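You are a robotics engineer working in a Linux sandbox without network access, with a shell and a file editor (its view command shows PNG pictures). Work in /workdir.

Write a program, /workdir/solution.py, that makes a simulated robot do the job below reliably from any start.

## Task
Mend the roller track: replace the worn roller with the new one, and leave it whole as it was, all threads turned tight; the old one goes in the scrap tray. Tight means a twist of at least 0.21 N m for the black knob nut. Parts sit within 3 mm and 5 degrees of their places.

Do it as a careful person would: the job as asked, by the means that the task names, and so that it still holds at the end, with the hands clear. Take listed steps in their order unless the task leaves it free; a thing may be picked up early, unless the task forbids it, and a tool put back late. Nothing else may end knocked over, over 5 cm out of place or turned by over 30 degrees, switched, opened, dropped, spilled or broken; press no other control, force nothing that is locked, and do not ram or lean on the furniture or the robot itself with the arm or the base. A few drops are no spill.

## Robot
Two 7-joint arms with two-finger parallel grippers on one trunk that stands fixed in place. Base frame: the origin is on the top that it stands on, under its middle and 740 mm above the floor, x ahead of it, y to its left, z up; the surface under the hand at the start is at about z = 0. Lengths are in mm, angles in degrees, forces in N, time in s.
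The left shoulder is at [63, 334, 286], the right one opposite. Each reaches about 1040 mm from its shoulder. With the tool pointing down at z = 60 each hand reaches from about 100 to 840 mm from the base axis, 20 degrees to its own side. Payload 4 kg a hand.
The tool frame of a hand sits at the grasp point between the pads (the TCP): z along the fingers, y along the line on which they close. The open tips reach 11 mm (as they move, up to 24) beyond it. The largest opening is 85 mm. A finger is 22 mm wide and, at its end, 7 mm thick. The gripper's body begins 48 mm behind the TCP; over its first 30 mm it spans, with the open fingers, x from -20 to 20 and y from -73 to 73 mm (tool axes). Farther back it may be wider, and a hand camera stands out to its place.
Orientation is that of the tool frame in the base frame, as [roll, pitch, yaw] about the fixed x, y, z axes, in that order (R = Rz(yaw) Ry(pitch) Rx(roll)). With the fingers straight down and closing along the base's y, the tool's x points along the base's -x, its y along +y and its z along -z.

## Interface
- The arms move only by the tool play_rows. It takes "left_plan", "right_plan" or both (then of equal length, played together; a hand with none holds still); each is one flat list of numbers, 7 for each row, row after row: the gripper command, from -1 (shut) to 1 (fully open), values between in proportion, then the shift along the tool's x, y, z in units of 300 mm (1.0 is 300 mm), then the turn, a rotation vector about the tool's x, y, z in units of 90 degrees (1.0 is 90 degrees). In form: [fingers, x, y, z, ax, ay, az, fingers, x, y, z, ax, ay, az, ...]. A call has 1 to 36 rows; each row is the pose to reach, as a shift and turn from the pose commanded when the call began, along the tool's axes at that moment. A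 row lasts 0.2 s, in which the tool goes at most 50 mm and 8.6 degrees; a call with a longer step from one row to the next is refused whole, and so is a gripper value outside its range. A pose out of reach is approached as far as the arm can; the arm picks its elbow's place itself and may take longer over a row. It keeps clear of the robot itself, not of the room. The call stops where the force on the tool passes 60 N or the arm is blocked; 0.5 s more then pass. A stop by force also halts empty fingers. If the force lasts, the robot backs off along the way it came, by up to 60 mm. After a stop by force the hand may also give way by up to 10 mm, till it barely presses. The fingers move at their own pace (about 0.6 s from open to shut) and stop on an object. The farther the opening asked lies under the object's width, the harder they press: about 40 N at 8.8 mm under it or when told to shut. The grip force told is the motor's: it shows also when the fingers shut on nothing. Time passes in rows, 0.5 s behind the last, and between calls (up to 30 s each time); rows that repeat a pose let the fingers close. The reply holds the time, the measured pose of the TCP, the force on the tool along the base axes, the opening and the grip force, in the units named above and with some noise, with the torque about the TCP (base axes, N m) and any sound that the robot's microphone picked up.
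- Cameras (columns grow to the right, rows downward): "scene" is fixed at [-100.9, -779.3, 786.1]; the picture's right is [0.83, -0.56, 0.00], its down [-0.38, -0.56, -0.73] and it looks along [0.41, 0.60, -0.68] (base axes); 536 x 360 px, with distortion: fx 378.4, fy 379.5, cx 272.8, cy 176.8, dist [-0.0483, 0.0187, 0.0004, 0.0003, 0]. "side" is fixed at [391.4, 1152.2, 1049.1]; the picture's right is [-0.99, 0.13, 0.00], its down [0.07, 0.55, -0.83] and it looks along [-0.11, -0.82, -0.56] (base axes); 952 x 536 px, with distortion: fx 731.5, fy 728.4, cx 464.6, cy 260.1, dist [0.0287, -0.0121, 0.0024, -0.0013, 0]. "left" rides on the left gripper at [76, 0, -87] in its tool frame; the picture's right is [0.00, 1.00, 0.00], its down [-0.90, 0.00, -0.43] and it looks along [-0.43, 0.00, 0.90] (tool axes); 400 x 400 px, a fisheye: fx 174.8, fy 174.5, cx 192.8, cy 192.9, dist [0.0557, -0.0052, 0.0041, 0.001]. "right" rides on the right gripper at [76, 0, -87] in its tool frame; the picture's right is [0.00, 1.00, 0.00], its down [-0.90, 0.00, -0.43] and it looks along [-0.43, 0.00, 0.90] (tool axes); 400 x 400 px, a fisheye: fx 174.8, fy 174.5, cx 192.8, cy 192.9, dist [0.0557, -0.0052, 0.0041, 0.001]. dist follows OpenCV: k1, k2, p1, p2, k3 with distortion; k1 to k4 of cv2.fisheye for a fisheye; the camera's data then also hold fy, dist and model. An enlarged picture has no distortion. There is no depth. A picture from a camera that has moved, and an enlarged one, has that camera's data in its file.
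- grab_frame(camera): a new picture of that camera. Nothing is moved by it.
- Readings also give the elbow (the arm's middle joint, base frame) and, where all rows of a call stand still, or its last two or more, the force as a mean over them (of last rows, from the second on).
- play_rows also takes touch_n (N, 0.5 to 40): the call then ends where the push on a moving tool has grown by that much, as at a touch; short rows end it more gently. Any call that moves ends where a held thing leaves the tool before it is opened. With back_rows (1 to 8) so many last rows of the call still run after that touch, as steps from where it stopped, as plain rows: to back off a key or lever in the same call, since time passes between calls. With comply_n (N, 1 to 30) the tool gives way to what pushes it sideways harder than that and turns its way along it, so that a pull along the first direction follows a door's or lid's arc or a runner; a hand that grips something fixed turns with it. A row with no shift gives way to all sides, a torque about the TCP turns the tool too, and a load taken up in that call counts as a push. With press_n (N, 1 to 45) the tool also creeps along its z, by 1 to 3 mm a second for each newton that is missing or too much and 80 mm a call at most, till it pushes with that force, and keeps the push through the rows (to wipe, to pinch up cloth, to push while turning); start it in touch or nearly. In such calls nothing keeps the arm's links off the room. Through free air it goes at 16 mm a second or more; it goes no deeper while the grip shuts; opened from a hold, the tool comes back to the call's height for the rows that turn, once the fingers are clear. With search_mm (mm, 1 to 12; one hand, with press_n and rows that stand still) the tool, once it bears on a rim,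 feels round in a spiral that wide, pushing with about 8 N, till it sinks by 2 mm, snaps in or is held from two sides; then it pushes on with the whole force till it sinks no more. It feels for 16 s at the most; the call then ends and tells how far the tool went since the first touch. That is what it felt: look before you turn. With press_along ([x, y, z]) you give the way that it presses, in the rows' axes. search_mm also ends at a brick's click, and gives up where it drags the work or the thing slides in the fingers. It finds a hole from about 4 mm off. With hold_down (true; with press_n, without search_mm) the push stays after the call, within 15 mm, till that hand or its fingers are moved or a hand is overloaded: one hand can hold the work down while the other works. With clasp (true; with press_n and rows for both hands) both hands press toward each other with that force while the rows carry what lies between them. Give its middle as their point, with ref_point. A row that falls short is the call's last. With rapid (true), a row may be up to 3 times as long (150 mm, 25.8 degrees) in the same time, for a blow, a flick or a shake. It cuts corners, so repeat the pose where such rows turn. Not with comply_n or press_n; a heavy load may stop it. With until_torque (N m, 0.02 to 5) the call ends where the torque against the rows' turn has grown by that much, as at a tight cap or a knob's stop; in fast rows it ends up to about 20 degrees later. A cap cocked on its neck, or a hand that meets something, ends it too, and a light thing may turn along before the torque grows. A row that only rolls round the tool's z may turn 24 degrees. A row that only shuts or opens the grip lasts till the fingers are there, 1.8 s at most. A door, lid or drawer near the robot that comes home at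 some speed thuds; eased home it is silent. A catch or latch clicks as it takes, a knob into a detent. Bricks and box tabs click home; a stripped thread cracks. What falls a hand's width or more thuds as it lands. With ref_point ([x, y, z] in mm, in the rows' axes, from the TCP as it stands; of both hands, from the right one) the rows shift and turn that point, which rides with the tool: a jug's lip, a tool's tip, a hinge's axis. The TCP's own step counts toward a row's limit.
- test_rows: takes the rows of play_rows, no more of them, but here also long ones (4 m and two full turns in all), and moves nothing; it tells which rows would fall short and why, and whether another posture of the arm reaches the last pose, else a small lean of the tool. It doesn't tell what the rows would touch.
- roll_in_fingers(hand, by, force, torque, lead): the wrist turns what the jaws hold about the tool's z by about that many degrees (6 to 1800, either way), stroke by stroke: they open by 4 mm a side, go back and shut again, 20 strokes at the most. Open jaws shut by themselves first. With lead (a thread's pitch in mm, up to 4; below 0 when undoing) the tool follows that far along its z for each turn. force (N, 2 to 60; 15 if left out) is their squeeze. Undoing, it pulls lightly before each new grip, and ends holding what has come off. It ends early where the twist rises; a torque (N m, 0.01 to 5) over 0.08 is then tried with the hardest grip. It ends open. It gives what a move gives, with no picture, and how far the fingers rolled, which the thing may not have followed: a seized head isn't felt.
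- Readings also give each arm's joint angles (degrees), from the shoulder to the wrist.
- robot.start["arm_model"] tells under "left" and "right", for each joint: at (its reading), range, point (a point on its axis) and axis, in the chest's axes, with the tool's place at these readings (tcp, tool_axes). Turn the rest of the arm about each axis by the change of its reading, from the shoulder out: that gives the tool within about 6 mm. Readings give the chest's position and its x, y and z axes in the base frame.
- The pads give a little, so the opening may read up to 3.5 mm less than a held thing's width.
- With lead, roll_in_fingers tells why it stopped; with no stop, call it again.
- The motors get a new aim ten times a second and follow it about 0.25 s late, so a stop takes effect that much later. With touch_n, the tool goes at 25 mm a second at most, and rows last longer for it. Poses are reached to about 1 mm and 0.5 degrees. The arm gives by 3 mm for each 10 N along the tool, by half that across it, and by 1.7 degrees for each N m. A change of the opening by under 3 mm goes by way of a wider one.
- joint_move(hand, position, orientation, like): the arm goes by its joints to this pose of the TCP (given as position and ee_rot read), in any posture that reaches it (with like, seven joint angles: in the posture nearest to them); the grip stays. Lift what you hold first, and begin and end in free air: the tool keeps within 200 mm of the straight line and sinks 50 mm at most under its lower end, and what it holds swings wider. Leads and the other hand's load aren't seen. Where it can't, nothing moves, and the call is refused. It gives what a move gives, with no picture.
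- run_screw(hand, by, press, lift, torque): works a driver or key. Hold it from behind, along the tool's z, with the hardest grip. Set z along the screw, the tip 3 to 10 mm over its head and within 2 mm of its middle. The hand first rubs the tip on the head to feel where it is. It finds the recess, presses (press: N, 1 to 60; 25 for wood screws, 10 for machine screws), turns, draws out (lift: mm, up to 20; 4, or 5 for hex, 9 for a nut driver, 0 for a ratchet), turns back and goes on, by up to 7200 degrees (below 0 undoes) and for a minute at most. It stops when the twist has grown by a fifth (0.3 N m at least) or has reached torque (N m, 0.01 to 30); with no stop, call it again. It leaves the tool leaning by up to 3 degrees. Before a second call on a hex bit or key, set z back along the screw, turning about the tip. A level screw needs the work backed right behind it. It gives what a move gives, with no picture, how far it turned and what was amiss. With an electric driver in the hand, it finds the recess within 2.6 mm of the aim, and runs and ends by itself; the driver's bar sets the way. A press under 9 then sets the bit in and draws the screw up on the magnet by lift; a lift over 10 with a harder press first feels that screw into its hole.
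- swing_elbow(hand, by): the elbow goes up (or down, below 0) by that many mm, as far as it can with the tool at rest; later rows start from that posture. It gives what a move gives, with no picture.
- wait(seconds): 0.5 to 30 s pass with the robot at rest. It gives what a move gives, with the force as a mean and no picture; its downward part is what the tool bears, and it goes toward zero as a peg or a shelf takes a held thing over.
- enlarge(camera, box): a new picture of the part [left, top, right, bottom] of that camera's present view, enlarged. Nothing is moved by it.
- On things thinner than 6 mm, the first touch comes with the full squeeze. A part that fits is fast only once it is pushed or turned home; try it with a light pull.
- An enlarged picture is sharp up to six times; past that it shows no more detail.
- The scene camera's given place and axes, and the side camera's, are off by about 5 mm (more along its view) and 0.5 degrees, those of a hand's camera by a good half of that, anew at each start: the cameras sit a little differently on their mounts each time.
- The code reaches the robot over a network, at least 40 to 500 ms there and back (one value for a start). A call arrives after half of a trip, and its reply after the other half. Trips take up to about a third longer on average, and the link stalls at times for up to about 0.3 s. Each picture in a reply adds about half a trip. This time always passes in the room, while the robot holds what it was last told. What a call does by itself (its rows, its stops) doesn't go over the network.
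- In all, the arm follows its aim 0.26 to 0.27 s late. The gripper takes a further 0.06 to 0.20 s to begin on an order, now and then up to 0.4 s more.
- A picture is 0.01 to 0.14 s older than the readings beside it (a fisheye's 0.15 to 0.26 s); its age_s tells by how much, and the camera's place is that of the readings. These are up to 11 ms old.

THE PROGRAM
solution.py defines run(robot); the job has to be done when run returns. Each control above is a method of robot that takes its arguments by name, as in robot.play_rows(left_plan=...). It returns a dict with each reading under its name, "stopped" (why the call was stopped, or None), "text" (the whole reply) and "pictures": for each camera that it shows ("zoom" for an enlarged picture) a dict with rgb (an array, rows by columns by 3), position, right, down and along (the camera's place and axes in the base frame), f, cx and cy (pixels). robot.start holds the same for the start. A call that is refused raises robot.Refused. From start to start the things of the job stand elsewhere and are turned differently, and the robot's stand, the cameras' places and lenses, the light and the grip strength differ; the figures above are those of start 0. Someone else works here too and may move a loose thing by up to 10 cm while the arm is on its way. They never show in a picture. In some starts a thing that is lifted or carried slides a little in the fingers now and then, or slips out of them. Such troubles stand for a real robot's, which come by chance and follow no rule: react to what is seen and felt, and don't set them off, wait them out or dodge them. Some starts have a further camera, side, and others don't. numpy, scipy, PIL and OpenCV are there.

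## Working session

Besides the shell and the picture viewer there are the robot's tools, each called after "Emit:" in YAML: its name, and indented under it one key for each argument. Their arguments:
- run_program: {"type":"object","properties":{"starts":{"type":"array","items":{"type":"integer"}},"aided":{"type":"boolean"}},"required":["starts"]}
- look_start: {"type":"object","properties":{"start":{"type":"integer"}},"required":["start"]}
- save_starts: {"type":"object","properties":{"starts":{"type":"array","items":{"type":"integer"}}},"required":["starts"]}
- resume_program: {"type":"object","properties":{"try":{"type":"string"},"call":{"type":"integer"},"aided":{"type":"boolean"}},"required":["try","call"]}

Start 0 reads:
time_s: 0.0
left_position: [459.7, -16.7, 378.1]
left_ee_rot: [-180.0, 0.0, 180.0]
left_contact_force: [0.1, -0.3, 0.3]
left_ft_torque: [0.01, -0.03, 0.0]
left_finger_gap: 85.1
left_grasp_force: 0.0
left_joint angles: [35.2, 31.8, -12.4, 50.9, 6.6, 97.8, 135.1]
left_elbow: [244.2, 206.5, 645.9]
right_position: [415.9, -512.4, 303.9]
right_ee_rot: [-180.0, 0.0, -180.0]
right_contact_force: [-0.1, -0.6, -0.2]
right_ft_torque: [0.01, -0.01, 0.01]
right_finger_gap: 85.5
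right_grasp_force: 0.0
right_joint angles: [3.6, 14.8, 40.2, 93.0, -9.8, 75.8, -141.9]
right_elbow: [173.5, -329.1, 689.3]
chest position: [-0.1, -0.2, 286.0]
chest axes: [[1.0, 0.0, 0.0], [0.0, 1.0, 0.0], [0.0, 0.0, 1.0]]
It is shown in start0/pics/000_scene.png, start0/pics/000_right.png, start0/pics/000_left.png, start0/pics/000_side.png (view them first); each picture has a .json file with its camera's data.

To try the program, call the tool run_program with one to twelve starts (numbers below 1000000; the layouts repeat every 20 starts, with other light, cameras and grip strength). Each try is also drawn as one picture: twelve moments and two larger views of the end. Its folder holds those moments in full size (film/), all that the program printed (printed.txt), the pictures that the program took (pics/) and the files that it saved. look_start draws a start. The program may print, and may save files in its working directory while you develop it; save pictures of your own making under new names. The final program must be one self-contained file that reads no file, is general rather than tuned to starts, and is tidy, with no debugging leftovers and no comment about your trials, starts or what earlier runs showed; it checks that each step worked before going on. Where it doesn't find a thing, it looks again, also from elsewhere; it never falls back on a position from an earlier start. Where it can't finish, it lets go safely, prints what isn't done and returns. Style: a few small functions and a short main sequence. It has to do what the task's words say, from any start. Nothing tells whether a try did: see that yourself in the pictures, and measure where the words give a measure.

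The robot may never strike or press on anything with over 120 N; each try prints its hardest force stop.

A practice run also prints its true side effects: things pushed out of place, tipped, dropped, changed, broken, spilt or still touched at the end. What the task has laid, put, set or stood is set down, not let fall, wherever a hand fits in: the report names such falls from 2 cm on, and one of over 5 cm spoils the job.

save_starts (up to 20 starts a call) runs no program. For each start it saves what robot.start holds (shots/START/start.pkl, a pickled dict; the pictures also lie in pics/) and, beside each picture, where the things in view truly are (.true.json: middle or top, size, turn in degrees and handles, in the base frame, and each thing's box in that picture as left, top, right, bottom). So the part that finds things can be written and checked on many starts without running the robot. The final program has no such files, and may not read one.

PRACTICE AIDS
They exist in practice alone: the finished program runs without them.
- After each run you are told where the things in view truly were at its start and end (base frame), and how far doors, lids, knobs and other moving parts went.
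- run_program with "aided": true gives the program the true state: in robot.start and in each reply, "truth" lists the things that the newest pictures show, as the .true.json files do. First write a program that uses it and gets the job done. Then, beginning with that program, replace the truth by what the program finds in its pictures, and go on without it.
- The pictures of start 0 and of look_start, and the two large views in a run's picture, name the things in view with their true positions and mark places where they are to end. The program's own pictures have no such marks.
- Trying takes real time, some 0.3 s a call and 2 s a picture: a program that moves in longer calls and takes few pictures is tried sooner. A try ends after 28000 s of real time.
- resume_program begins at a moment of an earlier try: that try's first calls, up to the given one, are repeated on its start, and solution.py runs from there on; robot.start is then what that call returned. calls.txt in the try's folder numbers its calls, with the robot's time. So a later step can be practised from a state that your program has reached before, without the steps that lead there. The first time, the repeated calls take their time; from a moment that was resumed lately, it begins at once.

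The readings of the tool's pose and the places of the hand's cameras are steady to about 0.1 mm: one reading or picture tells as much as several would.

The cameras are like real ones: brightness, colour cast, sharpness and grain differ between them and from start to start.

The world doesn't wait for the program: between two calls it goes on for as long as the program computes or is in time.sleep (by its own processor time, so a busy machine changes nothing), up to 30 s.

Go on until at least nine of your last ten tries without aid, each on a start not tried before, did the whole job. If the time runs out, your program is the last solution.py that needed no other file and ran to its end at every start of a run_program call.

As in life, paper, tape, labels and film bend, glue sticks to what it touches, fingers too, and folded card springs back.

```bash
cd /workdir; ls -laR . | head -50; cat start0/pics/*.json; nproc; python3 -V
```

```text
.:
total 16
drwxr-xr-x  4 agent agent 4096 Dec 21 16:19 .
drwxr-xr-x 22 root  root  4096 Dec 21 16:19 ..
drwxr-xr-x  2 agent agent 4096 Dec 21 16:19 pics
drwxr-xr-x  3 agent agent 4096 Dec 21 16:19 start0

./pics:
total 8
drwxr-xr-x 2 agent agent 4096 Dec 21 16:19 .
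drwxr-xr-x 4 agent agent 4096 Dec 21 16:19 ..

./start0:
total 12
drwxr-xr-x 3 agent agent 4096 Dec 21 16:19 .
drwxr-xr-x 4 agent agent 4096 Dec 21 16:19 ..
drwxr-xr-x 2 agent agent 4096 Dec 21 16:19 pics

./start0/pics:
total 1264
drwxr-xr-x 2 agent agent   4096 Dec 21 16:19 .
drwxr-xr-x 3 agent agent   4096 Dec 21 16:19 ..
-rw-r--r-- 1 agent agent    269 Jan  1  1970 000_left.json
-rw-r--r-- 1 agent agent 215113 Jan  1  1970 000_left.png
-rw-r--r-- 1 agent agent    269 Jan  1  1970 000_right.json
-rw-r--r-- 1 agent agent 205909 Jan  1  1970 000_right.png
-rw-r--r-- 1 agent agent    275 Jan  1  1970 000_scene.json
-rw-r--r-- 1 agent agent 269955 Jan  1  1970 000_scene.png
-rw-r--r-- 1 agent agent    273 Jan  1  1970 000_side.json
-rw-r--r-- 1 agent agent 570478 Jan  1  1970 000_side.png
{"position": [383.3, -17.3, 465.4], "right": [0.0006, 1.0, -0.0006], "down": [0.9023, -0.0002, 0.4311], "along": [0.4311, -0.0008, -0.9023], "f": 174.8, "cx": 192.8, "cy": 192.9, "fy": 174.5, "dist": [0.0557, -0.0052, 0.0041, 0.001], "model": "fisheye", "age_s": 0.176}{"position": [339.1, -512.6, 390.8], "right": [0.0007, 1.0, -0.0008], "down": [0.9022, -0.0002, 0.4312], "along": [0.4312, -0.001, -0.9022], "f": 174.8, "cx": 192.8, "cy": 192.9, "fy": 174.5, "dist": [0.0557, -0.0052, 0.0041, 0.001], "model": "fisheye", "age_s": 0.225}{"position": [-100.9, -779.3, 786.1], "right": [0.8259, -0.5637, 0.0], "down": [-0.3842, -0.5629, -0.7318], "along": [0.4126, 0.6044, -0.6815], "f": 378.4, "cx": 272.8, "cy": 176.8, "fy": 379.5, "dist": [-0.0483, 0.0187, 0.0004, 0.0003, 0], "model": "radial", "age_s": 0.066}{"position": [391.4, 1152.2, 1049.1], "right": [-0.9915, 0.13, 0.0], "down": [0.0723, 0.5513, -0.8312], "along": [-0.1081, -0.8241, -0.556], "f": 731.5, "cx": 464.6, "cy": 260.1, "fy": 728.4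, "dist": [0.0287, -0.0121, 0.0024, -0.0013, 0], "model": "radial", "age_s": 0.101}2
Python 3.13.15
```

View /workdir/start0/pics/000_scene.png

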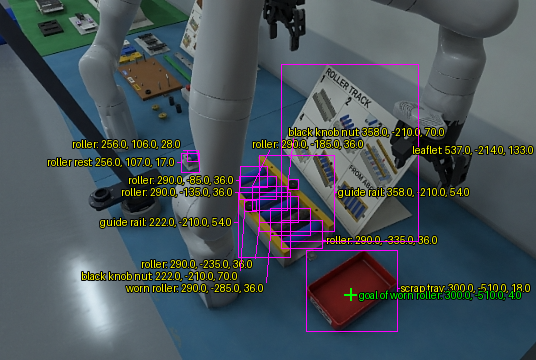

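View /workdir/start0/pics/000_side.png

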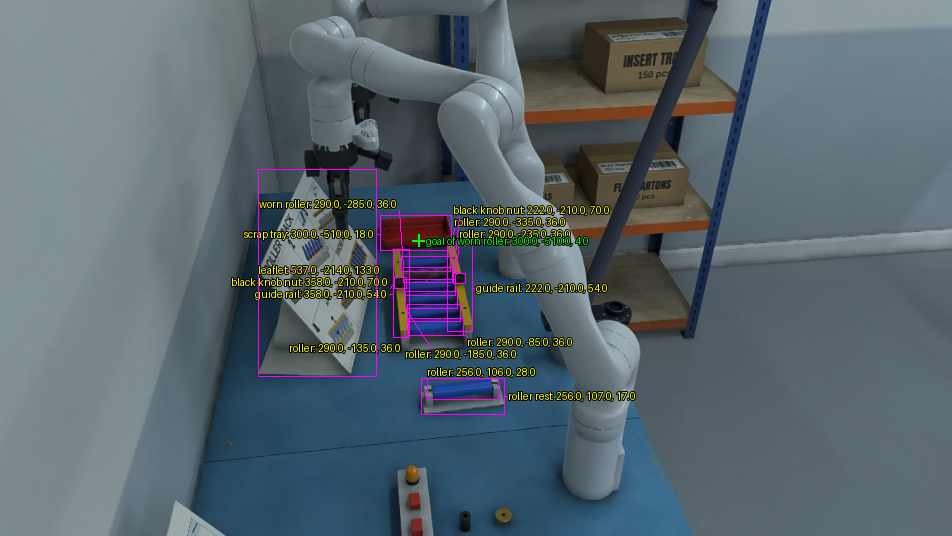

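View /workdir/start0/pics/000_left.png

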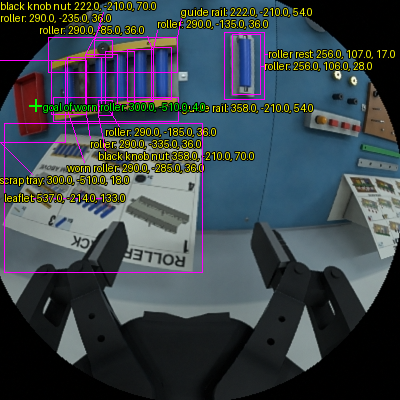

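View /workdir/start0/pics/000_right.png

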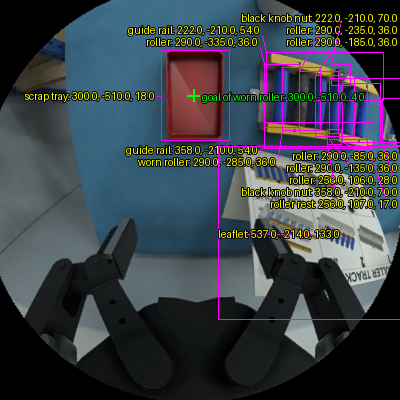

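Emit:
save_starts:
  starts: [0,1,2,3,4,5,6,7,8,9,10,11,12,13,14,15,16,17,18,19]

```text
shots/0: start.pkl, pics/000_scene.true.json, pics/000_right.true.json, pics/000_left.true.json, pics/000_side.true.json
shots/1: start.pkl, pics/000_scene.true.json, pics/000_right.true.json, pics/000_left.true.json, pics/000_side.true.json
shots/2: start.pkl, pics/000_scene.true.json, pics/000_right.true.json, pics/000_left.true.json, pics/000_side.true.json
shots/3: start.pkl, pics/000_scene.true.json, pics/000_right.true.json, pics/000_left.true.json, pics/000_side.true.json
shots/4: start.pkl, pics/000_scene.true.json, pics/000_right.true.json, pics/000_left.true.json, pics/000_side.true.json
shots/5: start.pkl, pics/000_scene.true.json, pics/000_right.true.json, pics/000_left.true.json, pics/000_side.true.json
shots/6: start.pkl, pics/000_scene.true.json, pics/000_right.true.json, pics/000_left.true.json, pics/000_side.true.json
shots/7: start.pkl, pics/000_scene.true.json, pics/000_right.true.json, pics/000_left.true.json, pics/000_side.true.json
shots/8: start.pkl, pics/000_scene.true.json, pics/000_right.true.json, pics/000_left.true.json, pics/000_side.true.json
shots/9: start.pkl, pics/000_scene.true.json, pics/000_right.true.json, pics/000_left.true.json, pics/000_side.true.json
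shots/10: start.pkl, pics/000_scene.true.json, pics/000_right.true.json, pics/000_left.true.json, pics/000_side.true.json
shots/11: start.pkl, pics/000_scene.true.json, pics/000_right.true.json, pics/000_left.true.json, pics/000_side.true.json
shots/12: start.pkl, pics/000_scene.true.json, pics/000_right.true.json, pics/000_left.true.json, pics/000_side.true.json
shots/13: start.pkl, pics/000_scene.true.json, pics/000_right.true.json, pics/000_left.true.json, pics/000_side.true.json
shots/14: start.pkl, pics/000_scene.true.json, pics/000_right.true.json, pics/000_left.true.json, pics/000_side.true.json
shots/15: start.pkl, pics/000_scene.true.json, pics/000_right.true.json, pics/000_left.true.json, pics/000_side.true.json
shots/16: start.pkl, pics/000_scene.true.json, pics/000_right.true.json, pics/000_left.true.json, pics/000_side.true.json
shots/17: start.pkl, pics/000_scene.true.json, pics/000_right.true.json, pics/000_left.true.json, pics/000_side.true.json
shots/18: start.pkl, pics/000_scene.true.json, pics/000_right.true.json, pics/000_left.true.json, pics/000_side.true.json
shots/19: start.pkl, pics/000_scene.true.json, pics/000_right.true.json, pics/000_left.true.json, pics/000_side.true.json
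```

```bash
cd /workdir; ls -R shots/0; cat shots/0/pics/000_left.true.json; echo; python3 -c "
import pickle
d=pickle.load(open('shots/0/start.pkl','rb'))
for k,v in d.items():
    if k=='pictures':
        for c,p in v.items(): print(c,{a:(b if a!='rgb' else b.shape) for a,b in p.items()})
    else: print(k,repr(v))
"
```

```text
shots/0:
pics
start.pkl

shots/0/pics:
000_left.json
000_left.png
000_left.true.json
000_right.json
000_right.png
000_right.true.json
000_scene.json
000_scene.png
000_scene.true.json
000_side.json
000_side.png
000_side.true.json
{"time_s": 0.0, "things": [{"name": "roller", "centre": [290.0, -85.0, 36.0], "size": [28.0, 28.0, 141.0], "yaw": -90.0, "tilt": 90, "foot_top_z": [22.0, 50.0], "box": [151, 47, 171, 99]}, {"name": "roller", "centre": [290.0, -135.0, 36.0], "size": [28.0, 28.0, 141.0], "yaw": -90.0, "tilt": 90, "foot_top_z": [22.0, 50.0], "box": [127, 49, 153, 101]}, {"name": "roller", "centre": [290.0, -185.0, 36.0], "size": [28.0, 28.0, 141.0], "yaw": -90.0, "tilt": 90, "foot_top_z": [22.0, 50.0], "box": [105, 51, 134, 104]}, {"name": "roller", "centre": [290.0, -235.0, 36.0], "size": [28.0, 28.0, 141.0], "yaw": -90.0, "tilt": 90, "foot_top_z": [22.0, 50.0], "box": [85, 54, 117, 106]}, {"name": "roller", "centre": [256.0, 106.0, 28.0], "size": [28.0, 28.0, 141.0], "yaw": -89.0, "tilt": 90, "foot_top_z": [12.0, 44.0], "box": [232, 34, 260, 94]}, {"name": "roller", "centre": [290.0, -335.0, 36.0], "size": [28.0, 28.0, 141.0], "yaw": -90.0, "tilt": 90, "foot_top_z": [22.0, 50.0], "box": [51, 60, 86, 114]}, {"name": "guide rail", "centre": [222.0, -210.0, 54.0], "size": [320.0, 18.0, 16.0], "yaw": -90.0, "tilt": 0, "foot_top_z": [46.0, 62.0], "box": [48, 37, 177, 72]}, {"name": "guide rail", "centre": [358.0, -210.0, 54.0], "size": [320.0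, 18.0, 16.0], "yaw": -90.0, "tilt": 0, "foot_top_z": [46.0, 62.0], "box": [53, 97, 178, 121]}, {"name": "black knob nut", "centre": [222.0, -210.0, 70.0], "size": [28.0, 28.0, 15.0], "yaw": -90.0, "tilt": 0, "foot_top_z": [62.0, 77.0], "box": [94, 40, 112, 57]}, {"name": "black knob nut", "centre": [358.0, -210.0, 70.0], "size": [28.0, 28.0, 15.0], "yaw": -90.0, "tilt": 0, "foot_top_z": [62.0, 77.0], "box": [98, 100, 112, 115]}, {"name": "worn roller", "centre": [290.0, -285.0, 36.0], "size": [28.0, 28.0, 141.0], "yaw": -90.0, "tilt": 90, "foot_top_z": [22.0, 50.0], "box": [67, 57, 101, 110]}, {"name": "scrap tray", "top": [300.0, -510.0, 4.0], "size": [104.0, 174.0], "yaw": -90.0}, {"name": "scrap tray", "centre": [300.0, -510.0, 18.0], "size": [110.0, 180.0, 35.0], "yaw": -90.0, "tilt": 0, "foot_top_z": [0.0, 35.0], "box": [-1, 60, 65, 142]}, {"name": "leaflet", "centre": [537.0, -214.0, 133.0], "size": [420.0, 193.0, 265.0], "yaw": -99.0, "tilt": 0, "foot_top_z": [0.0, 265.0], "box": [4, 123, 202, 272]}, {"name": "roller rest", "centre": [256.0, 107.0, 17.0], "size": [60.0, 160.0, 34.0], "yaw": -89.0, "tilt": 0, "foot_top_z": [0.0, 34.0], "box": [224, 32, 264, 99]}]}
stopped None
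text 'time_s: 0.0\nleft_position: [459.7, -16.7, 378.1]\nleft_ee_rot: [-180.0, 0.0, 180.0]\nleft_contact_force: [0.1, -0.3, 0.3]\nleft_ft_torque: [0.01, -0.03, 0.0]\nleft_finger_gap: 85.1\nleft_grasp_force: 0.0\nleft_joint angles: [35.2, 31.8, -12.4, 50.9, 6.6, 97.8, 135.1]\nleft_elbow: [244.2, 206.5, 645.9]\nright_position: [415.9, -512.4, 303.9]\nright_ee_rot: [-180.0, 0.0, -180.0]\nright_contact_force: [-0.1, -0.6, -0.2]\nright_ft_torque: [0.01, -0.01, 0.01]\nright_finger_gap: 85.5\nright_grasp_force: 0.0\nright_joint angles: [3.6, 14.8, 40.2, 93.0, -9.8, 75.8, -141.9]\nright_elbow: [173.5, -329.1, 689.3]\nchest position: [-0.1, -0.2, 286.0]\nchest axes: [[1.0, 0.0, 0.0], [0.0, 1.0, 0.0], [0.0, 0.0, 1.0]]'
time_s 0.0
left_position [459.7, -16.7, 378.1]
left_ee_rot [-180.0, 0.0, 180.0]
left_contact_force [0.1, -0.3, 0.3]
left_ft_torque [0.01, -0.03, 0.0]
left_finger_gap 85.1
left_grasp_force 0.0
left_joint angles [35.2, 31.8, -12.4, 50.9, 6.6, 97.8, 135.1]
left_elbow [244.2, 206.5, 645.9]
right_position [415.9, -512.4, 303.9]
right_ee_rot [-180.0, 0.0, -180.0]
right_contact_force [-0.1, -0.6, -0.2]
right_ft_torque [0.01, -0.01, 0.01]
right_finger_gap 85.5
right_grasp_force 0.0
right_joint angles [3.6, 14.8, 40.2, 93.0, -9.8, 75.8, -141.9]
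right_elbow [173.5, -329.1, 689.3]
chest position [-0.1, -0.2, 286.0]
chest axes [[1.0, 0.0, 0.0], [0.0, 1.0, 0.0], [0.0, 0.0, 1.0]]
scene {'position': array([-100.9, -779.3,  786.1]), 'right': array([ 0.8259, -0.5637,  0.    ]), 'down': array([-0.3842, -0.5629, -0.7318]), 'along': array([ 0.4126,  0.6044, -0.6815]), 'f': 378.4, 'cx': 272.8, 'cy': 176.8, 'fy': 379.5, 'dist': array([-0.0483,  0.0187,  0.0004,  0.0003,  0.    ]), 'model': 'radial', 'age_s': 0.066, 'rgb': (360, 536, 3)}
right {'position': array([ 339.1, -512.6,  390.8]), 'right': array([ 7.e-04,  1.e+00, -8.e-04]), 'down': array([ 9.022e-01, -2.000e-04,  4.312e-01]), 'along': array([ 0.4312, -0.001 , -0.9022]), 'f': 174.8, 'cx': 192.8, 'cy': 192.9, 'fy': 174.5, 'dist': array([ 0.0557, -0.0052,  0.0041,  0.001 ]), 'model': 'fisheye', 'age_s': 0.225, 'rgb': (400, 400, 3)}
left {'position': array([383.3, -17.3, 465.4]), 'right': array([ 6.e-04,  1.e+00, -6.e-04]), 'down': array([ 9.023e-01, -2.000e-04,  4.311e-01]), 'along': array([ 4.311e-01, -8.000e-04, -9.023e-01]), 'f': 174.8, 'cx': 192.8, 'cy': 192.9, 'fy': 174.5, 'dist': array([ 0.0557, -0.0052,  0.0041,  0.001 ]), 'model': 'fisheye', 'age_s': 0.176, 'rgb': (400, 400, 3)}
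side {'position': array([ 391.4, 1152.2, 1049.1]), 'right': array([-0.9915,  0.13  ,  0.    ]), 'down': array([ 0.0723,  0.5513, -0.8312]), 'along': array([-0.1081, -0.8241, -0.556 ]), 'f': 731.5, 'cx': 464.6, 'cy': 260.1, 'fy': 728.4, 'dist': array([ 0.0287, -0.0121,  0.0024, -0.0013,  0.    ]), 'model': 'radial', 'age_s': 0.101, 'rgb': (536, 952, 3)}
arm_model {'left': {'at': [35.18, 31.8, -12.38, 50.94, 6.55, 97.8, 135.14], 'range': [[-175.0, 175.0], [-126.0, 126.0], [-175.0, 175.0], [2.0, 145.0], [-175.0, 175.0], [-117.0, 117.0], [-175.0, 175.0]], 'point': [[60.0, 330.0, -128.3], [63.1, 334.4, 0.0], [157.4, 275.7, 178.8], [243.5, 207.4, 358.3], [385.3, 57.3, 387.4], [459.6, -16.8, 401.8], [459.5, -16.9, 234.3]], 'axis': [[0.0, 0.0, -1.0], [0.5762, 0.8173, 0.0], [0.4307, -0.3037, 0.8499], [0.7117, 0.6933, -0.113], [0.7023, -0.6988, 0.1359], [0.7053, 0.7089, 0.0001], [0.0002, 0.0, -1.0]], 'slides': [False, False, False, False, False, False, False], 'tcp': [459.5, -16.9, 92.3], 'tool_axes': [[-1.0, 0.0, -0.0002], [0.0, 1.0, 0.0], [0.0002, 0.0, -1.0]]}, 'right': {'at': [3.64, 14.85, 40.24, 92.95, -9.83, 75.8, -141.92], 'range': [[-175.0, 175.0], [-126.0, 126.0], [-175.0, 175.0], [2.0, 145.0], [-175.0, 175.0], [-117.0, 117.0], [-175.0, 175.0]], 'point': [[60.0, -330.0, -128.3], [60.3, -335.4, 0.0], [114.5, -338.3, 203.4], [172.0, -329.8, 405.7], [334.7, -449.3, 353.5], [415.7, -512.5, 327.6], [415.8, -512.4, 160.1]], 'axis': [[0.0, 0.0, 1.0], [-0.0635, 0.998, 0.0], [-0.2557, -0.0163, -0.9666], [0.5747, 0.8014, -0.1655], [-0.7632, 0.5979, 0.2451], [0.6167, 0.7872, 0.0], [-0.0001, 0.0001, 1.0]], 'slides': [False, False, False, False, False, False, False], 'tcp': [415.8, -512.4, 18.1], 'tool_axes': [[-1.0, -0.0001, -0.0001], [-0.0001, 1.0, -0.0001], [0.0001, -0.0001, -1.0]]}}
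```

```bash
cd /workdir; mkdir -p dev; cat > dev/tr.py <<'E'
import json,glob,pickle
def truth(s):
    out={}
    for f in sorted(glob.glob(f'/workdir/shots/{s}/pics/*.true.json')):
        for t in json.load(open(f))['things']:
            if 'centre' in t: out[(t['name'],tuple(t['centre']))]=t
    return list(out.values())
if __name__=='__main__':
  for s in range(20):
    d=pickle.load(open(f'/workdir/shots/{s}/start.pkl','rb'))
    print('---',s,list(d['pictures']),d['left_position'],d['right_position'],d['left_ee_rot'],d['right_ee_rot'],d['chest position'])
    for t in sorted(truth(s),key=lambda t:t['name']):
        print('  ',t['name'],t['centre'],t['size'],t['yaw'],t['tilt'])
E
python3 dev/tr.py
```

```text
--- 0 ['scene', 'right', 'left', 'side'] [459.7, -16.7, 378.1] [415.9, -512.4, 303.9] [-180.0, 0.0, 180.0] [-180.0, 0.0, -180.0] [-0.1, -0.2, 286.0]
   black knob nut [222.0, -210.0, 70.0] [28.0, 28.0, 15.0] -90.0 0
   black knob nut [358.0, -210.0, 70.0] [28.0, 28.0, 15.0] -90.0 0
   guide rail [222.0, -210.0, 54.0] [320.0, 18.0, 16.0] -90.0 0
   guide rail [358.0, -210.0, 54.0] [320.0, 18.0, 16.0] -90.0 0
   leaflet [537.0, -214.0, 133.0] [420.0, 193.0, 265.0] -99.0 0
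   roller [290.0, -85.0, 36.0] [28.0, 28.0, 141.0] -90.0 90
   roller [290.0, -135.0, 36.0] [28.0, 28.0, 141.0] -90.0 90
   roller [290.0, -185.0, 36.0] [28.0, 28.0, 141.0] -90.0 90
   roller [290.0, -235.0, 36.0] [28.0, 28.0, 141.0] -90.0 90
   roller [256.0, 106.0, 28.0] [28.0, 28.0, 141.0] -89.0 90
   roller [290.0, -335.0, 36.0] [28.0, 28.0, 141.0] -90.0 90
   roller rest [256.0, 107.0, 17.0] [60.0, 160.0, 34.0] -89.0 0
   scrap tray [300.0, -510.0, 18.0] [110.0, 180.0, 35.0] -90.0 0
   worn roller [290.0, -285.0, 36.0] [28.0, 28.0, 141.0] -90.0 90
--- 1 ['scene', 'right', 'left', 'side'] [457.8, -43.6, 378.2] [389.4, -491.5, 301.8] [-180.0, 0.0, -180.0] [179.9, 0.0, -180.0] [-0.2, 0.2, 285.6]
   black knob nut [222.0, -260.0, 70.0] [28.0, 28.0, 15.0] -90.0 0
   black knob nut [358.0, -260.0, 70.0] [28.0, 28.0, 15.0] -90.0 0
   guide rail [222.0, -260.0, 54.0] [320.0, 18.0, 16.0] -90.0 0
   guide rail [358.0, -260.0, 54.0] [320.0, 18.0, 16.0] -90.0 0
   leaflet [548.0, -326.0, 133.0] [420.0, 193.0, 265.0] -83.0 0
   roller [290.0, -135.0, 36.0] [28.0, 28.0, 141.0] -90.0 90
   roller [290.0, -185.0, 36.0] [28.0, 28.0, 141.0] -90.0 90
   roller [290.0, -235.0, 36.0] [28.0, 28.0, 141.0] -90.0 90
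   roller [290.0, -285.0, 36.0] [28.0, 28.0, 141.0] -90.0 90
   roller [364.0, 23.0, 28.0] [28.0, 28.0, 141.0] -58.0 90
   roller [290.0, -385.0, 36.0] [28.0, 28.0, 141.0] -90.0 90
   roller rest [363.0, 24.0, 17.0] [60.0, 160.0, 34.0] -58.0 0
   scrap tray [300.0, -560.0, 18.0] [110.0, 180.0, 35.0] -90.0 0
   worn roller [290.0, -335.0, 36.0] [28.0, 28.0, 141.0] -90.0 90
--- 2 ['scene', 'right', 'left', 'side'] [423.7, 178.8, 336.4] [414.4, -199.3, 268.8] [-180.0, 0.0, -180.0] [179.9, 0.1, 179.9] [0.0, -0.1, 285.6]
   black knob nut [222.0, -10.0, 70.0] [28.0, 28.0, 15.0] -90.0 0
   black knob nut [358.0, -10.0, 70.0] [28.0, 28.0, 15.0] -90.0 0
   guide rail [222.0, -10.0, 54.0] [320.0, 18.0, 16.0] -90.0 0
   guide rail [358.0, -10.0, 54.0] [320.0, 18.0, 16.0] -90.0 0
   leaflet [560.0, -121.0, 133.0] [420.0, 193.0, 265.0] -98.0 0
   roller [290.0, 115.0, 36.0] [28.0, 28.0, 141.0] -90.0 90
   roller [290.0, 65.0, 36.0] [28.0, 28.0, 141.0] -90.0 90
   roller [290.0, 15.0, 36.0] [28.0, 28.0, 141.0] -90.0 90
   roller [290.0, -35.0, 36.0] [28.0, 28.0, 141.0] -90.0 90
   roller [359.0, 240.0, 28.0] [28.0, 28.0, 141.0] -124.0 90
   roller [290.0, -135.0, 36.0] [28.0, 28.0, 141.0] -90.0 90
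   roller rest [360.0, 240.0, 17.0] [60.0, 160.0, 34.0] -124.0 0
   scrap tray [300.0, -310.0, 18.0] [110.0, 180.0, 35.0] -90.0 0
   worn roller [290.0, -85.0, 36.0] [28.0, 28.0, 141.0] -90.0 90
--- 3 ['scene', 'right', 'left', 'side'] [456.7, 52.2, 373.0] [426.0, -337.8, 298.1] [-180.0, 0.0, -180.0] [180.0, 0.1, 179.9] [-0.1, -0.1, 285.9]
   black knob nut [172.0, -60.0, 70.0] [28.0, 28.0, 15.0] -90.0 0
   black knob nut [308.0, -60.0, 70.0] [28.0, 28.0, 15.0] -90.0 0
   guide rail [172.0, -60.0, 54.0] [320.0, 18.0, 16.0] -90.0 0
   guide rail [308.0, -60.0, 54.0] [320.0, 18.0, 16.0] -90.0 0
   leaflet [482.0, -10.0, 133.0] [420.0, 193.0, 265.0] -87.0 0
   roller [240.0, 65.0, 36.0] [28.0, 28.0, 141.0] -90.0 90
   roller [240.0, 15.0, 36.0] [28.0, 28.0, 141.0] -90.0 90
   roller [240.0, -35.0, 36.0] [28.0, 28.0, 141.0] -90.0 90
   roller [240.0, -85.0, 36.0] [28.0, 28.0, 141.0] -90.0 90
   roller [129.0, 192.0, 28.0] [28.0, 28.0, 141.0] -61.0 90
   roller [240.0, -185.0, 36.0] [28.0, 28.0, 141.0] -90.0 90
   scrap tray [250.0, -360.0, 18.0] [110.0, 180.0, 35.0] -90.0 0
   worn roller [240.0, -135.0, 36.0] [28.0, 28.0, 141.0] -90.0 90
--- 4 ['scene', 'right', 'left', 'side'] [542.2, -37.9, 287.8] [466.5, -590.4, 271.3] [180.0, 0.0, 180.0] [-180.0, 0.0, -180.0] [-0.1, -0.0, 285.8]
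   black knob nut [172.0, -260.0, 70.0] [28.0, 28.0, 15.0] -90.0 0
   black knob nut [308.0, -260.0, 70.0] [28.0, 28.0, 15.0] -90.0 0
   guide rail [172.0, -260.0, 54.0] [320.0, 18.0, 16.0] -90.0 0
   guide rail [308.0, -260.0, 54.0] [320.0, 18.0, 16.0] -90.0 0
   leaflet [474.0, -287.0, 133.0] [420.0, 193.0, 265.0] -92.0 0
   roller [240.0, -135.0, 36.0] [28.0, 28.0, 141.0] -90.0 90
   roller [240.0, -185.0, 36.0] [28.0, 28.0, 141.0] -90.0 90
   roller [240.0, -235.0, 36.0] [28.0, 28.0, 141.0] -90.0 90
   roller [240.0, -285.0, 36.0] [28.0, 28.0, 141.0] -90.0 90
   roller [303.0, 35.0, 28.0] [28.0, 28.0, 141.0] -79.0 90
   roller [240.0, -385.0, 36.0] [28.0, 28.0, 141.0] -90.0 90
   roller rest [303.0, 36.0, 17.0] [60.0, 160.0, 34.0] -79.0 0
   scrap tray [250.0, -560.0, 18.0] [110.0, 180.0, 35.0] -90.0 0
   signal lamp [320.0, 270.0, 45.0] [24.0, 24.0, 38.0] -90.0 0
   worn roller [240.0, -335.0, 36.0] [28.0, 28.0, 141.0] -90.0 90
--- 5 ['scene', 'right', 'left', 'side'] [459.2, -26.6, 371.0] [442.1, -510.9, 355.8] [-180.0, 0.0, -180.0] [-180.0, 0.0, 180.0] [0.0, -0.2, 285.9]
   black knob nut [222.0, -310.0, 70.0] [28.0, 28.0, 15.0] -90.0 0
   black knob nut [358.0, -310.0, 70.0] [28.0, 28.0, 15.0] -90.0 0
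   guide rail [222.0, -310.0, 54.0] [320.0, 18.0, 16.0] -90.0 0
   guide rail [358.0, -310.0, 54.0] [320.0, 18.0, 16.0] -90.0 0
   leaflet [604.0, -433.0, 133.0] [420.0, 193.0, 265.0] -93.0 0
   roller [290.0, -185.0, 36.0] [28.0, 28.0, 141.0] -90.0 90
   roller [290.0, -235.0, 36.0] [28.0, 28.0, 141.0] -90.0 90
   roller [290.0, -285.0, 36.0] [28.0, 28.0, 141.0] -90.0 90
   roller [290.0, -335.0, 36.0] [28.0, 28.0, 141.0] -90.0 90
   roller [317.0, -32.0, 28.0] [28.0, 28.0, 141.0] -57.0 90
   roller [290.0, -435.0, 36.0] [28.0, 28.0, 141.0] -90.0 90
   roller rest [317.0, -31.0, 17.0] [60.0, 160.0, 34.0] -57.0 0
   scrap tray [300.0, -610.0, 18.0] [110.0, 180.0, 35.0] -90.0 0
   signal lamp [370.0, 220.0, 45.0] [24.0, 24.0, 38.0] -90.0 0
   worn roller [290.0, -385.0, 36.0] [28.0, 28.0, 141.0] -90.0 90
--- 6 ['scene', 'right', 'left', 'side'] [499.6, 214.5, 294.4] [402.9, -221.9, 372.3] [-180.0, 0.1, 180.0] [-180.0, 0.0, -180.0] [0.2, 0.1, 285.8]
   black knob nut [222.0, -10.0, 70.0] [28.0, 28.0, 15.0] -90.0 0
   black knob nut [358.0, -10.0, 70.0] [28.0, 28.0, 15.0] -90.0 0
   guide rail [222.0, -10.0, 54.0] [320.0, 18.0, 16.0] -90.0 0
   guide rail [358.0, -10.0, 54.0] [320.0, 18.0, 16.0] -90.0 0
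   leaflet [501.0, 21.0, 133.0] [420.0, 193.0, 265.0] -90.0 0
   roller [290.0, 115.0, 36.0] [28.0, 28.0, 141.0] -90.0 90
   roller [290.0, 65.0, 36.0] [28.0, 28.0, 141.0] -90.0 90
   roller [290.0, 15.0, 36.0] [28.0, 28.0, 141.0] -90.0 90
   roller [290.0, -35.0, 36.0] [28.0, 28.0, 141.0] -90.0 90
   roller [206.0, 275.0, 28.0] [28.0, 28.0, 141.0] -72.0 90
   roller [290.0, -135.0, 36.0] [28.0, 28.0, 141.0] -90.0 90
   roller rest [206.0, 276.0, 17.0] [60.0, 160.0, 34.0] -72.0 0
   scrap tray [300.0, -310.0, 18.0] [110.0, 180.0, 35.0] -90.0 0
   signal lamp [370.0, 520.0, 45.0] [24.0, 24.0, 38.0] -90.0 0
   worn roller [290.0, -85.0, 36.0] [28.0, 28.0, 141.0] -90.0 90
--- 7 ['scene', 'right', 'left', 'side'] [458.0, -41.4, 378.1] [425.9, -570.3, 324.5] [-180.0, 0.0, 180.0] [-180.0, 0.0, -180.0] [0.0, -0.1, 285.8]
   black knob nut [172.0, -210.0, 70.0] [28.0, 28.0, 15.0] -90.0 0
   black knob nut [308.0, -210.0, 70.0] [28.0, 28.0, 15.0] -90.0 0
   guide rail [172.0, -210.0, 54.0] [320.0, 18.0, 16.0] -90.0 0
   guide rail [308.0, -210.0, 54.0] [320.0, 18.0, 16.0] -90.0 0
   leaflet [476.0, -104.0, 133.0] [420.0, 193.0, 265.0] -80.0 0
   roller [240.0, -85.0, 36.0] [28.0, 28.0, 141.0] -90.0 90
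   roller [240.0, -135.0, 36.0] [28.0, 28.0, 141.0] -90.0 90
   roller [240.0, -185.0, 36.0] [28.0, 28.0, 141.0] -90.0 90
   roller [240.0, -235.0, 36.0] [28.0, 28.0, 141.0] -90.0 90
   roller [159.0, 27.0, 28.0] [28.0, 28.0, 141.0] -77.0 90
   roller [240.0, -335.0, 36.0] [28.0, 28.0, 141.0] -90.0 90
   scrap tray [250.0, -510.0, 18.0] [110.0, 180.0, 35.0] -90.0 0
   worn roller [240.0, -285.0, 36.0] [28.0, 28.0, 141.0] -90.0 90
--- 8 ['scene', 'right', 'left', 'side'] [543.0, -20.3, 294.0] [406.7, -515.7, 360.1] [-180.0, 0.0, -180.0] [180.0, 0.0, 180.0] [-0.0, 0.1, 285.8]
   black knob nut [172.0, -210.0, 70.0] [28.0, 28.0, 15.0] -90.0 0
   black knob nut [308.0, -210.0, 70.0] [28.0, 28.0, 15.0] -90.0 0
   guide rail [172.0, -210.0, 54.0] [320.0, 18.0, 16.0] -90.0 0
   guide rail [308.0, -210.0, 54.0] [320.0, 18.0, 16.0] -90.0 0
   leaflet [517.0, -290.0, 133.0] [420.0, 193.0, 265.0] -78.0 0
   roller [240.0, -85.0, 36.0] [28.0, 28.0, 141.0] -90.0 90
   roller [240.0, -135.0, 36.0] [28.0, 28.0, 141.0] -90.0 90
   roller [240.0, -185.0, 36.0] [28.0, 28.0, 141.0] -90.0 90
   roller [240.0, -235.0, 36.0] [28.0, 28.0, 141.0] -90.0 90
   roller [177.0, 21.0, 28.0] [28.0, 28.0, 141.0] -78.0 90
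   roller [240.0, -335.0, 36.0] [28.0, 28.0, 141.0] -90.0 90
   scrap tray [250.0, -510.0, 18.0] [110.0, 180.0, 35.0] -90.0 0
   worn roller [240.0, -285.0, 36.0] [28.0, 28.0, 141.0] -90.0 90
--- 9 ['scene', 'right', 'left', 'side'] [455.5, -63.4, 377.8] [398.1, -484.4, 376.5] [180.0, 0.0, -180.0] [180.0, 0.0, 180.0] [0.0, -0.1, 285.8]
   black knob nut [172.0, -410.0, 70.0] [28.0, 28.0, 15.0] -90.0 0
   black knob nut [308.0, -410.0, 70.0] [28.0, 28.0, 15.0] -90.0 0
   contact head [320.0, 170.0, 29.0] [24.0, 18.0, 43.0] -90.0 0
   guide rail [172.0, -410.0, 54.0] [320.0, 18.0, 16.0] -90.0 0
   guide rail [308.0, -410.0, 54.0] [320.0, 18.0, 16.0] -90.0 0
   leaflet [468.0, -377.0, 133.0] [420.0, 193.0, 265.0] -95.0 0
   roller [240.0, -285.0, 36.0] [28.0, 28.0, 141.0] -90.0 90
   roller [240.0, -335.0, 36.0] [28.0, 28.0, 141.0] -90.0 90
   roller [240.0, -385.0, 36.0] [28.0, 28.0, 141.0] -90.0 90
   roller [240.0, -435.0, 36.0] [28.0, 28.0, 141.0] -90.0 90
   roller [146.0, -110.0, 28.0] [28.0, 28.0, 141.0] -98.0 90
   roller [240.0, -535.0, 36.0] [28.0, 28.0, 141.0] -90.0 90
   signal lamp [320.0, 120.0, 45.0] [24.0, 24.0, 38.0] -90.0 0
   worn roller [240.0, -485.0, 36.0] [28.0, 28.0, 141.0] -90.0 90
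--- 10 ['scene', 'right', 'left', 'side'] [451.6, -87.8, 323.2] [374.2, -527.2, 361.9] [-179.9, 0.0, -180.0] [-180.0, 0.0, -180.0] [-0.0, 0.0, 285.8]
   black knob nut [222.0, -210.0, 70.0] [28.0, 28.0, 15.0] -90.0 0
   black knob nut [358.0, -210.0, 70.0] [28.0, 28.0, 15.0] -90.0 0
   guide rail [222.0, -210.0, 54.0] [320.0, 18.0, 16.0] -90.0 0
   guide rail [358.0, -210.0, 54.0] [320.0, 18.0, 16.0] -90.0 0
   leaflet [552.0, -77.0, 133.0] [420.0, 193.0, 265.0] -87.0 0
   roller [290.0, -85.0, 36.0] [28.0, 28.0, 141.0] -90.0 90
   roller [290.0, -135.0, 36.0] [28.0, 28.0, 141.0] -90.0 90
   roller [290.0, -185.0, 36.0] [28.0, 28.0, 141.0] -90.0 90
   roller [290.0, -235.0, 36.0] [28.0, 28.0, 141.0] -90.0 90
   roller [292.0, 39.0, 28.0] [28.0, 28.0, 141.0] -98.0 90
   roller [290.0, -335.0, 36.0] [28.0, 28.0, 141.0] -90.0 90
   roller rest [292.0, 40.0, 17.0] [60.0, 160.0, 34.0] -98.0 0
   scrap tray [300.0, -510.0, 18.0] [110.0, 180.0, 35.0] -90.0 0
   worn roller [290.0, -285.0, 36.0] [28.0, 28.0, 141.0] -90.0 90
--- 11 ['scene', 'right', 'left', 'side'] [369.4, -72.0, 339.9] [435.8, -624.0, 313.3] [-179.9, 0.0, 180.0] [180.0, 0.0, 180.0] [0.1, -0.2, 285.8]
   black knob nut [222.0, -260.0, 70.0] [28.0, 28.0, 15.0] -90.0 0
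   black knob nut [358.0, -260.0, 70.0] [28.0, 28.0, 15.0] -90.0 0
   guide rail [222.0, -260.0, 54.0] [320.0, 18.0, 16.0] -90.0 0
   guide rail [358.0, -260.0, 54.0] [320.0, 18.0, 16.0] -90.0 0
   leaflet [555.0, -164.0, 133.0] [420.0, 193.0, 265.0] -80.0 0
   roller [290.0, -135.0, 36.0] [28.0, 28.0, 141.0] -90.0 90
   roller [290.0, -185.0, 36.0] [28.0, 28.0, 141.0] -90.0 90
   roller [290.0, -235.0, 36.0] [28.0, 28.0, 141.0] -90.0 90
   roller [290.0, -285.0, 36.0] [28.0, 28.0, 141.0] -90.0 90
   roller [242.0, 32.0, 28.0] [28.0, 28.0, 141.0] -68.0 90
   roller [290.0, -385.0, 36.0] [28.0, 28.0, 141.0] -90.0 90
   roller rest [242.0, 32.0, 17.0] [60.0, 160.0, 34.0] -68.0 0
   scrap tray [300.0, -560.0, 18.0] [110.0, 180.0, 35.0] -90.0 0
   worn roller [290.0, -335.0, 36.0] [28.0, 28.0, 141.0] -90.0 90
--- 12 ['scene', 'right', 'left', 'side'] [456.5, -51.7, 365.1] [424.8, -577.9, 333.8] [180.0, 0.0, 180.0] [180.0, 0.0, -180.0] [-0.1, 0.0, 285.9]
   black knob nut [222.0, -260.0, 70.0] [28.0, 28.0, 15.0] -90.0 0
   black knob nut [358.0, -260.0, 70.0] [28.0, 28.0, 15.0] -90.0 0
   guide rail [222.0, -260.0, 54.0] [320.0, 18.0, 16.0] -90.0 0
   guide rail [358.0, -260.0, 54.0] [320.0, 18.0, 16.0] -90.0 0
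   leaflet [550.0, -377.0, 133.0] [420.0, 193.0, 265.0] -92.0 0
   roller [290.0, -135.0, 36.0] [28.0, 28.0, 141.0] -90.0 90
   roller [290.0, -185.0, 36.0] [28.0, 28.0, 141.0] -90.0 90
   roller [290.0, -235.0, 36.0] [28.0, 28.0, 141.0] -90.0 90
   roller [290.0, -285.0, 36.0] [28.0, 28.0, 141.0] -90.0 90
   roller [423.0, -45.0, 28.0] [28.0, 28.0, 141.0] -94.0 90
   roller [290.0, -385.0, 36.0] [28.0, 28.0, 141.0] -90.0 90
   roller rest [423.0, -44.0, 17.0] [60.0, 160.0, 34.0] -94.0 0
   scrap tray [300.0, -560.0, 18.0] [110.0, 180.0, 35.0] -90.0 0
   worn roller [290.0, -335.0, 36.0] [28.0, 28.0, 141.0] -90.0 90
--- 13 ['scene', 'right', 'left', 'side'] [543.0, -13.0, 310.8] [409.4, -512.8, 296.8] [-180.0, 0.0, -180.0] [180.0, 0.0, -180.0] [-0.1, -0.1, 285.9]
   black knob nut [172.0, -410.0, 70.0] [28.0, 28.0, 15.0] -90.0 0
   black knob nut [308.0, -410.0, 70.0] [28.0, 28.0, 15.0] -90.0 0
   contact head [320.0, 170.0, 29.0] [24.0, 18.0, 43.0] -90.0 0
   guide rail [172.0, -410.0, 54.0] [320.0, 18.0, 16.0] -90.0 0
   guide rail [308.0, -410.0, 54.0] [320.0, 18.0, 16.0] -90.0 0
   leaflet [492.0, -503.0, 133.0] [420.0, 193.0, 265.0] -81.0 0
   roller [240.0, -285.0, 36.0] [28.0, 28.0, 141.0] -90.0 90
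   roller [240.0, -335.0, 36.0] [28.0, 28.0, 141.0] -90.0 90
   roller [240.0, -385.0, 36.0] [28.0, 28.0, 141.0] -90.0 90
   roller [240.0, -435.0, 36.0] [28.0, 28.0, 141.0] -90.0 90
   roller [112.0, -135.0, 28.0] [28.0, 28.0, 141.0] -59.0 90
   roller [240.0, -535.0, 36.0] [28.0, 28.0, 141.0] -90.0 90
   scrap tray [250.0, -710.0, 18.0] [110.0, 180.0, 35.0] -90.0 0
   signal lamp [320.0, 120.0, 45.0] [24.0, 24.0, 38.0] -90.0 0
   worn roller [240.0, -485.0, 36.0] [28.0, 28.0, 141.0] -90.0 90
--- 14 ['scene', 'right', 'left', 'side'] [451.6, -87.6, 320.5] [359.4, -499.9, 343.5] [-179.9, 0.0, -180.0] [180.0, 0.0, 180.0] [0.1, -0.0, 285.8]
   black knob nut [172.0, -310.0, 70.0] [28.0, 28.0, 15.0] -90.0 0
   black knob nut [308.0, -310.0, 70.0] [28.0, 28.0, 15.0] -90.0 0
   guide rail [172.0, -310.0, 54.0] [320.0, 18.0, 16.0] -90.0 0
   guide rail [308.0, -310.0, 54.0] [320.0, 18.0, 16.0] -90.0 0
   leaflet [498.0, -330.0, 133.0] [420.0, 193.0, 265.0] -91.0 0
   roller [240.0, -185.0, 36.0] [28.0, 28.0, 141.0] -90.0 90
   roller [240.0, -235.0, 36.0] [28.0, 28.0, 141.0] -90.0 90
   roller [240.0, -285.0, 36.0] [28.0, 28.0, 141.0] -90.0 90
   roller [240.0, -335.0, 36.0] [28.0, 28.0, 141.0] -90.0 90
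   roller [338.0, -43.0, 28.0] [28.0, 28.0, 141.0] -97.0 90
   roller [240.0, -435.0, 36.0] [28.0, 28.0, 141.0] -90.0 90
   roller rest [338.0, -43.0, 17.0] [60.0, 160.0, 34.0] -97.0 0
   scrap tray [250.0, -610.0, 18.0] [110.0, 180.0, 35.0] -90.0 0
   signal lamp [320.0, 220.0, 45.0] [24.0, 24.0, 38.0] -90.0 0
   worn roller [240.0, -385.0, 36.0] [28.0, 28.0, 141.0] -90.0 90
--- 15 ['scene', 'right', 'left', 'side'] [435.1, 148.8, 326.0] [430.3, -162.0, 326.3] [180.0, 0.0, 180.0] [180.0, 0.0, -180.0] [-0.0, 0.1, 285.7]
   black knob nut [222.0, -10.0, 70.0] [28.0, 28.0, 15.0] -90.0 0
   black knob nut [358.0, -10.0, 70.0] [28.0, 28.0, 15.0] -90.0 0
   guide rail [222.0, -10.0, 54.0] [320.0, 18.0, 16.0] -90.0 0
   guide rail [358.0, -10.0, 54.0] [320.0, 18.0, 16.0] -90.0 0
   leaflet [541.0, 88.0, 133.0] [420.0, 193.0, 265.0] -97.0 0
   roller [290.0, 115.0, 36.0] [28.0, 28.0, 141.0] -90.0 90
   roller [290.0, 65.0, 36.0] [28.0, 28.0, 141.0] -90.0 90
   roller [290.0, 15.0, 36.0] [28.0, 28.0, 141.0] -90.0 90
   roller [290.0, -35.0, 36.0] [28.0, 28.0, 141.0] -90.0 90
   roller [290.0, 248.0, 28.0] [28.0, 28.0, 141.0] -119.0 90
   roller [290.0, -135.0, 36.0] [28.0, 28.0, 141.0] -90.0 90
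   roller rest [291.0, 248.0, 17.0] [60.0, 160.0, 34.0] -119.0 0
   scrap tray [300.0, -310.0, 18.0] [110.0, 180.0, 35.0] -90.0 0
   worn roller [290.0, -85.0, 36.0] [28.0, 28.0, 141.0] -90.0 90
--- 16 ['scene', 'right', 'left', 'side'] [540.7, 53.7, 313.2] [413.8, -352.7, 328.4] [180.0, 0.0, 180.0] [-180.0, 0.1, 179.9] [-0.0, 0.0, 285.8]
   black knob nut [172.0, -60.0, 70.0] [28.0, 28.0, 15.0] -90.0 0
   black knob nut [308.0, -60.0, 70.0] [28.0, 28.0, 15.0] -90.0 0
   guide rail [172.0, -60.0, 54.0] [320.0, 18.0, 16.0] -90.0 0
   guide rail [308.0, -60.0, 54.0] [320.0, 18.0, 16.0] -90.0 0
   leaflet [518.0, -63.0, 133.0] [420.0, 193.0, 265.0] -85.0 0
   roller [240.0, 65.0, 36.0] [28.0, 28.0, 141.0] -90.0 90
   roller [240.0, 15.0, 36.0] [28.0, 28.0, 141.0] -90.0 90
   roller [240.0, -35.0, 36.0] [28.0, 28.0, 141.0] -90.0 90
   roller [240.0, -85.0, 36.0] [28.0, 28.0, 141.0] -90.0 90
   roller [132.0, 214.0, 28.0] [28.0, 28.0, 141.0] -89.0 90
   roller [240.0, -185.0, 36.0] [28.0, 28.0, 141.0] -90.0 90
   scrap tray [250.0, -360.0, 18.0] [110.0, 180.0, 35.0] -90.0 0
   worn roller [240.0, -135.0, 36.0] [28.0, 28.0, 141.0] -90.0 90
--- 17 ['scene', 'right', 'left', 'side'] [454.6, -68.5, 377.9] [446.8, -597.5, 275.8] [-180.0, 0.0, 180.0] [-180.0, 0.0, -180.0] [-0.0, 0.0, 285.8]
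   black knob nut [172.0, -410.0, 70.0] [28.0, 28.0, 15.0] -90.0 0
   black knob nut [308.0, -410.0, 70.0] [28.0, 28.0, 15.0] -90.0 0
   contact head [320.0, 170.0, 29.0] [24.0, 18.0, 43.0] -90.0 0
   guide rail [172.0, -410.0, 54.0] [320.0, 18.0, 16.0] -90.0 0
   guide rail [308.0, -410.0, 54.0] [320.0, 18.0, 16.0] -90.0 0
   leaflet [519.0, -296.0, 133.0] [420.0, 193.0, 265.0] -81.0 0
   roller [240.0, -285.0, 36.0] [28.0, 28.0, 141.0] -90.0 90
   roller [240.0, -335.0, 36.0] [28.0, 28.0, 141.0] -90.0 90
   roller [240.0, -385.0, 36.0] [28.0, 28.0, 141.0] -90.0 90
   roller [240.0, -435.0, 36.0] [28.0, 28.0, 141.0] -90.0 90
   roller [202.0, -97.0, 28.0] [28.0, 28.0, 141.0] -74.0 90
   roller [240.0, -535.0, 36.0] [28.0, 28.0, 141.0] -90.0 90
   scrap tray [250.0, -710.0, 18.0] [110.0, 180.0, 35.0] -90.0 0
   signal lamp [320.0, 120.0, 45.0] [24.0, 24.0, 38.0] -90.0 0
   worn roller [240.0, -485.0, 36.0] [28.0, 28.0, 141.0] -90.0 90
--- 18 ['scene', 'right', 'left', 'side'] [409.5, 209.1, 289.8] [363.8, -95.7, 372.8] [180.0, 0.0, 180.0] [-180.0, 0.0, 180.0] [0.0, -0.1, 285.9]
   black knob nut [222.0, -10.0, 70.0] [28.0, 28.0, 15.0] -90.0 0
   black knob nut [358.0, -10.0, 70.0] [28.0, 28.0, 15.0] -90.0 0
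   guide rail [222.0, -10.0, 54.0] [320.0, 18.0, 16.0] -90.0 0
   guide rail [358.0, -10.0, 54.0] [320.0, 18.0, 16.0] -90.0 0
   leaflet [575.0, 25.0, 133.0] [420.0, 193.0, 265.0] -80.0 0
   roller [290.0, 115.0, 36.0] [28.0, 28.0, 141.0] -90.0 90
   roller [290.0, 65.0, 36.0] [28.0, 28.0, 141.0] -90.0 90
   roller [290.0, 15.0, 36.0] [28.0, 28.0, 141.0] -90.0 90
   roller [290.0, -35.0, 36.0] [28.0, 28.0, 141.0] -90.0 90
   roller [251.0, 301.0, 28.0] [28.0, 28.0, 141.0] -58.0 90
   roller [290.0, -135.0, 36.0] [28.0, 28.0, 141.0] -90.0 90
   roller rest [250.0, 301.0, 17.0] [60.0, 160.0, 34.0] -58.0 0
   scrap tray [146.0, -83.0, 18.0] [110.0, 180.0, 35.0] -179.0 0
   signal lamp [370.0, 520.0, 45.0] [24.0, 24.0, 38.0] -90.0 0
   worn roller [290.0, -85.0, 36.0] [28.0, 28.0, 141.0] -90.0 90
--- 19 ['scene', 'right', 'left', 'side'] [456.8, -51.4, 377.8] [436.4, -450.1, 370.6] [-180.0, 0.0, -180.0] [-180.0, 0.0, 180.0] [0.1, 0.0, 285.9]
   black knob nut [222.0, -410.0, 70.0] [28.0, 28.0, 15.0] -90.0 0
   black knob nut [358.0, -410.0, 70.0] [28.0, 28.0, 15.0] -90.0 0
   contact head [370.0, 170.0, 29.0] [24.0, 18.0, 43.0] -90.0 0
   guide rail [222.0, -410.0, 54.0] [320.0, 18.0, 16.0] -90.0 0
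   guide rail [358.0, -410.0, 54.0] [320.0, 18.0, 16.0] -90.0 0
   leaflet [534.0, -493.0, 133.0] [420.0, 193.0, 265.0] -92.0 0
   roller [290.0, -285.0, 36.0] [28.0, 28.0, 141.0] -90.0 90
   roller [290.0, -335.0, 36.0] [28.0, 28.0, 141.0] -90.0 90
   roller [290.0, -385.0, 36.0] [28.0, 28.0, 141.0] -90.0 90
   roller [290.0, -435.0, 36.0] [28.0, 28.0, 141.0] -90.0 90
   roller [402.0, -180.0, 28.0] [28.0, 28.0, 141.0] -89.0 90
   roller [290.0, -535.0, 36.0] [28.0, 28.0, 141.0] -90.0 90
   roller rest [402.0, -179.0, 17.0] [60.0, 160.0, 34.0] -89.0 0
   signal lamp [370.0, 120.0, 45.0] [24.0, 24.0, 38.0] -90.0 0
   worn roller [290.0, -485.0, 36.0] [28.0, 28.0, 141.0] -90.0 90
```

```bash
cd /workdir; python3 -c "
import pickle,cv2,numpy as np
for cam in ['left','right','scene']:
  ims=[]
  for s in range(20):
    d=pickle.load(open(f'shots/{s}/start.pkl','rb'))
    im=d['pictures'][cam]['rgb'][:,:,::-1].copy()
    if cam!='scene': im=im[:300].copy()
    cv2.putText(im,str(s),(5,20),0,0.7,(0,255,255),2)
    ims.append(im)
  n=4
  cv2.imwrite(f'dev/m_{cam}.png',np.vstack([np.hstack(ims[i:i+n]) for i in range(0,20,n)]))
"
```

```text
(no output)
```

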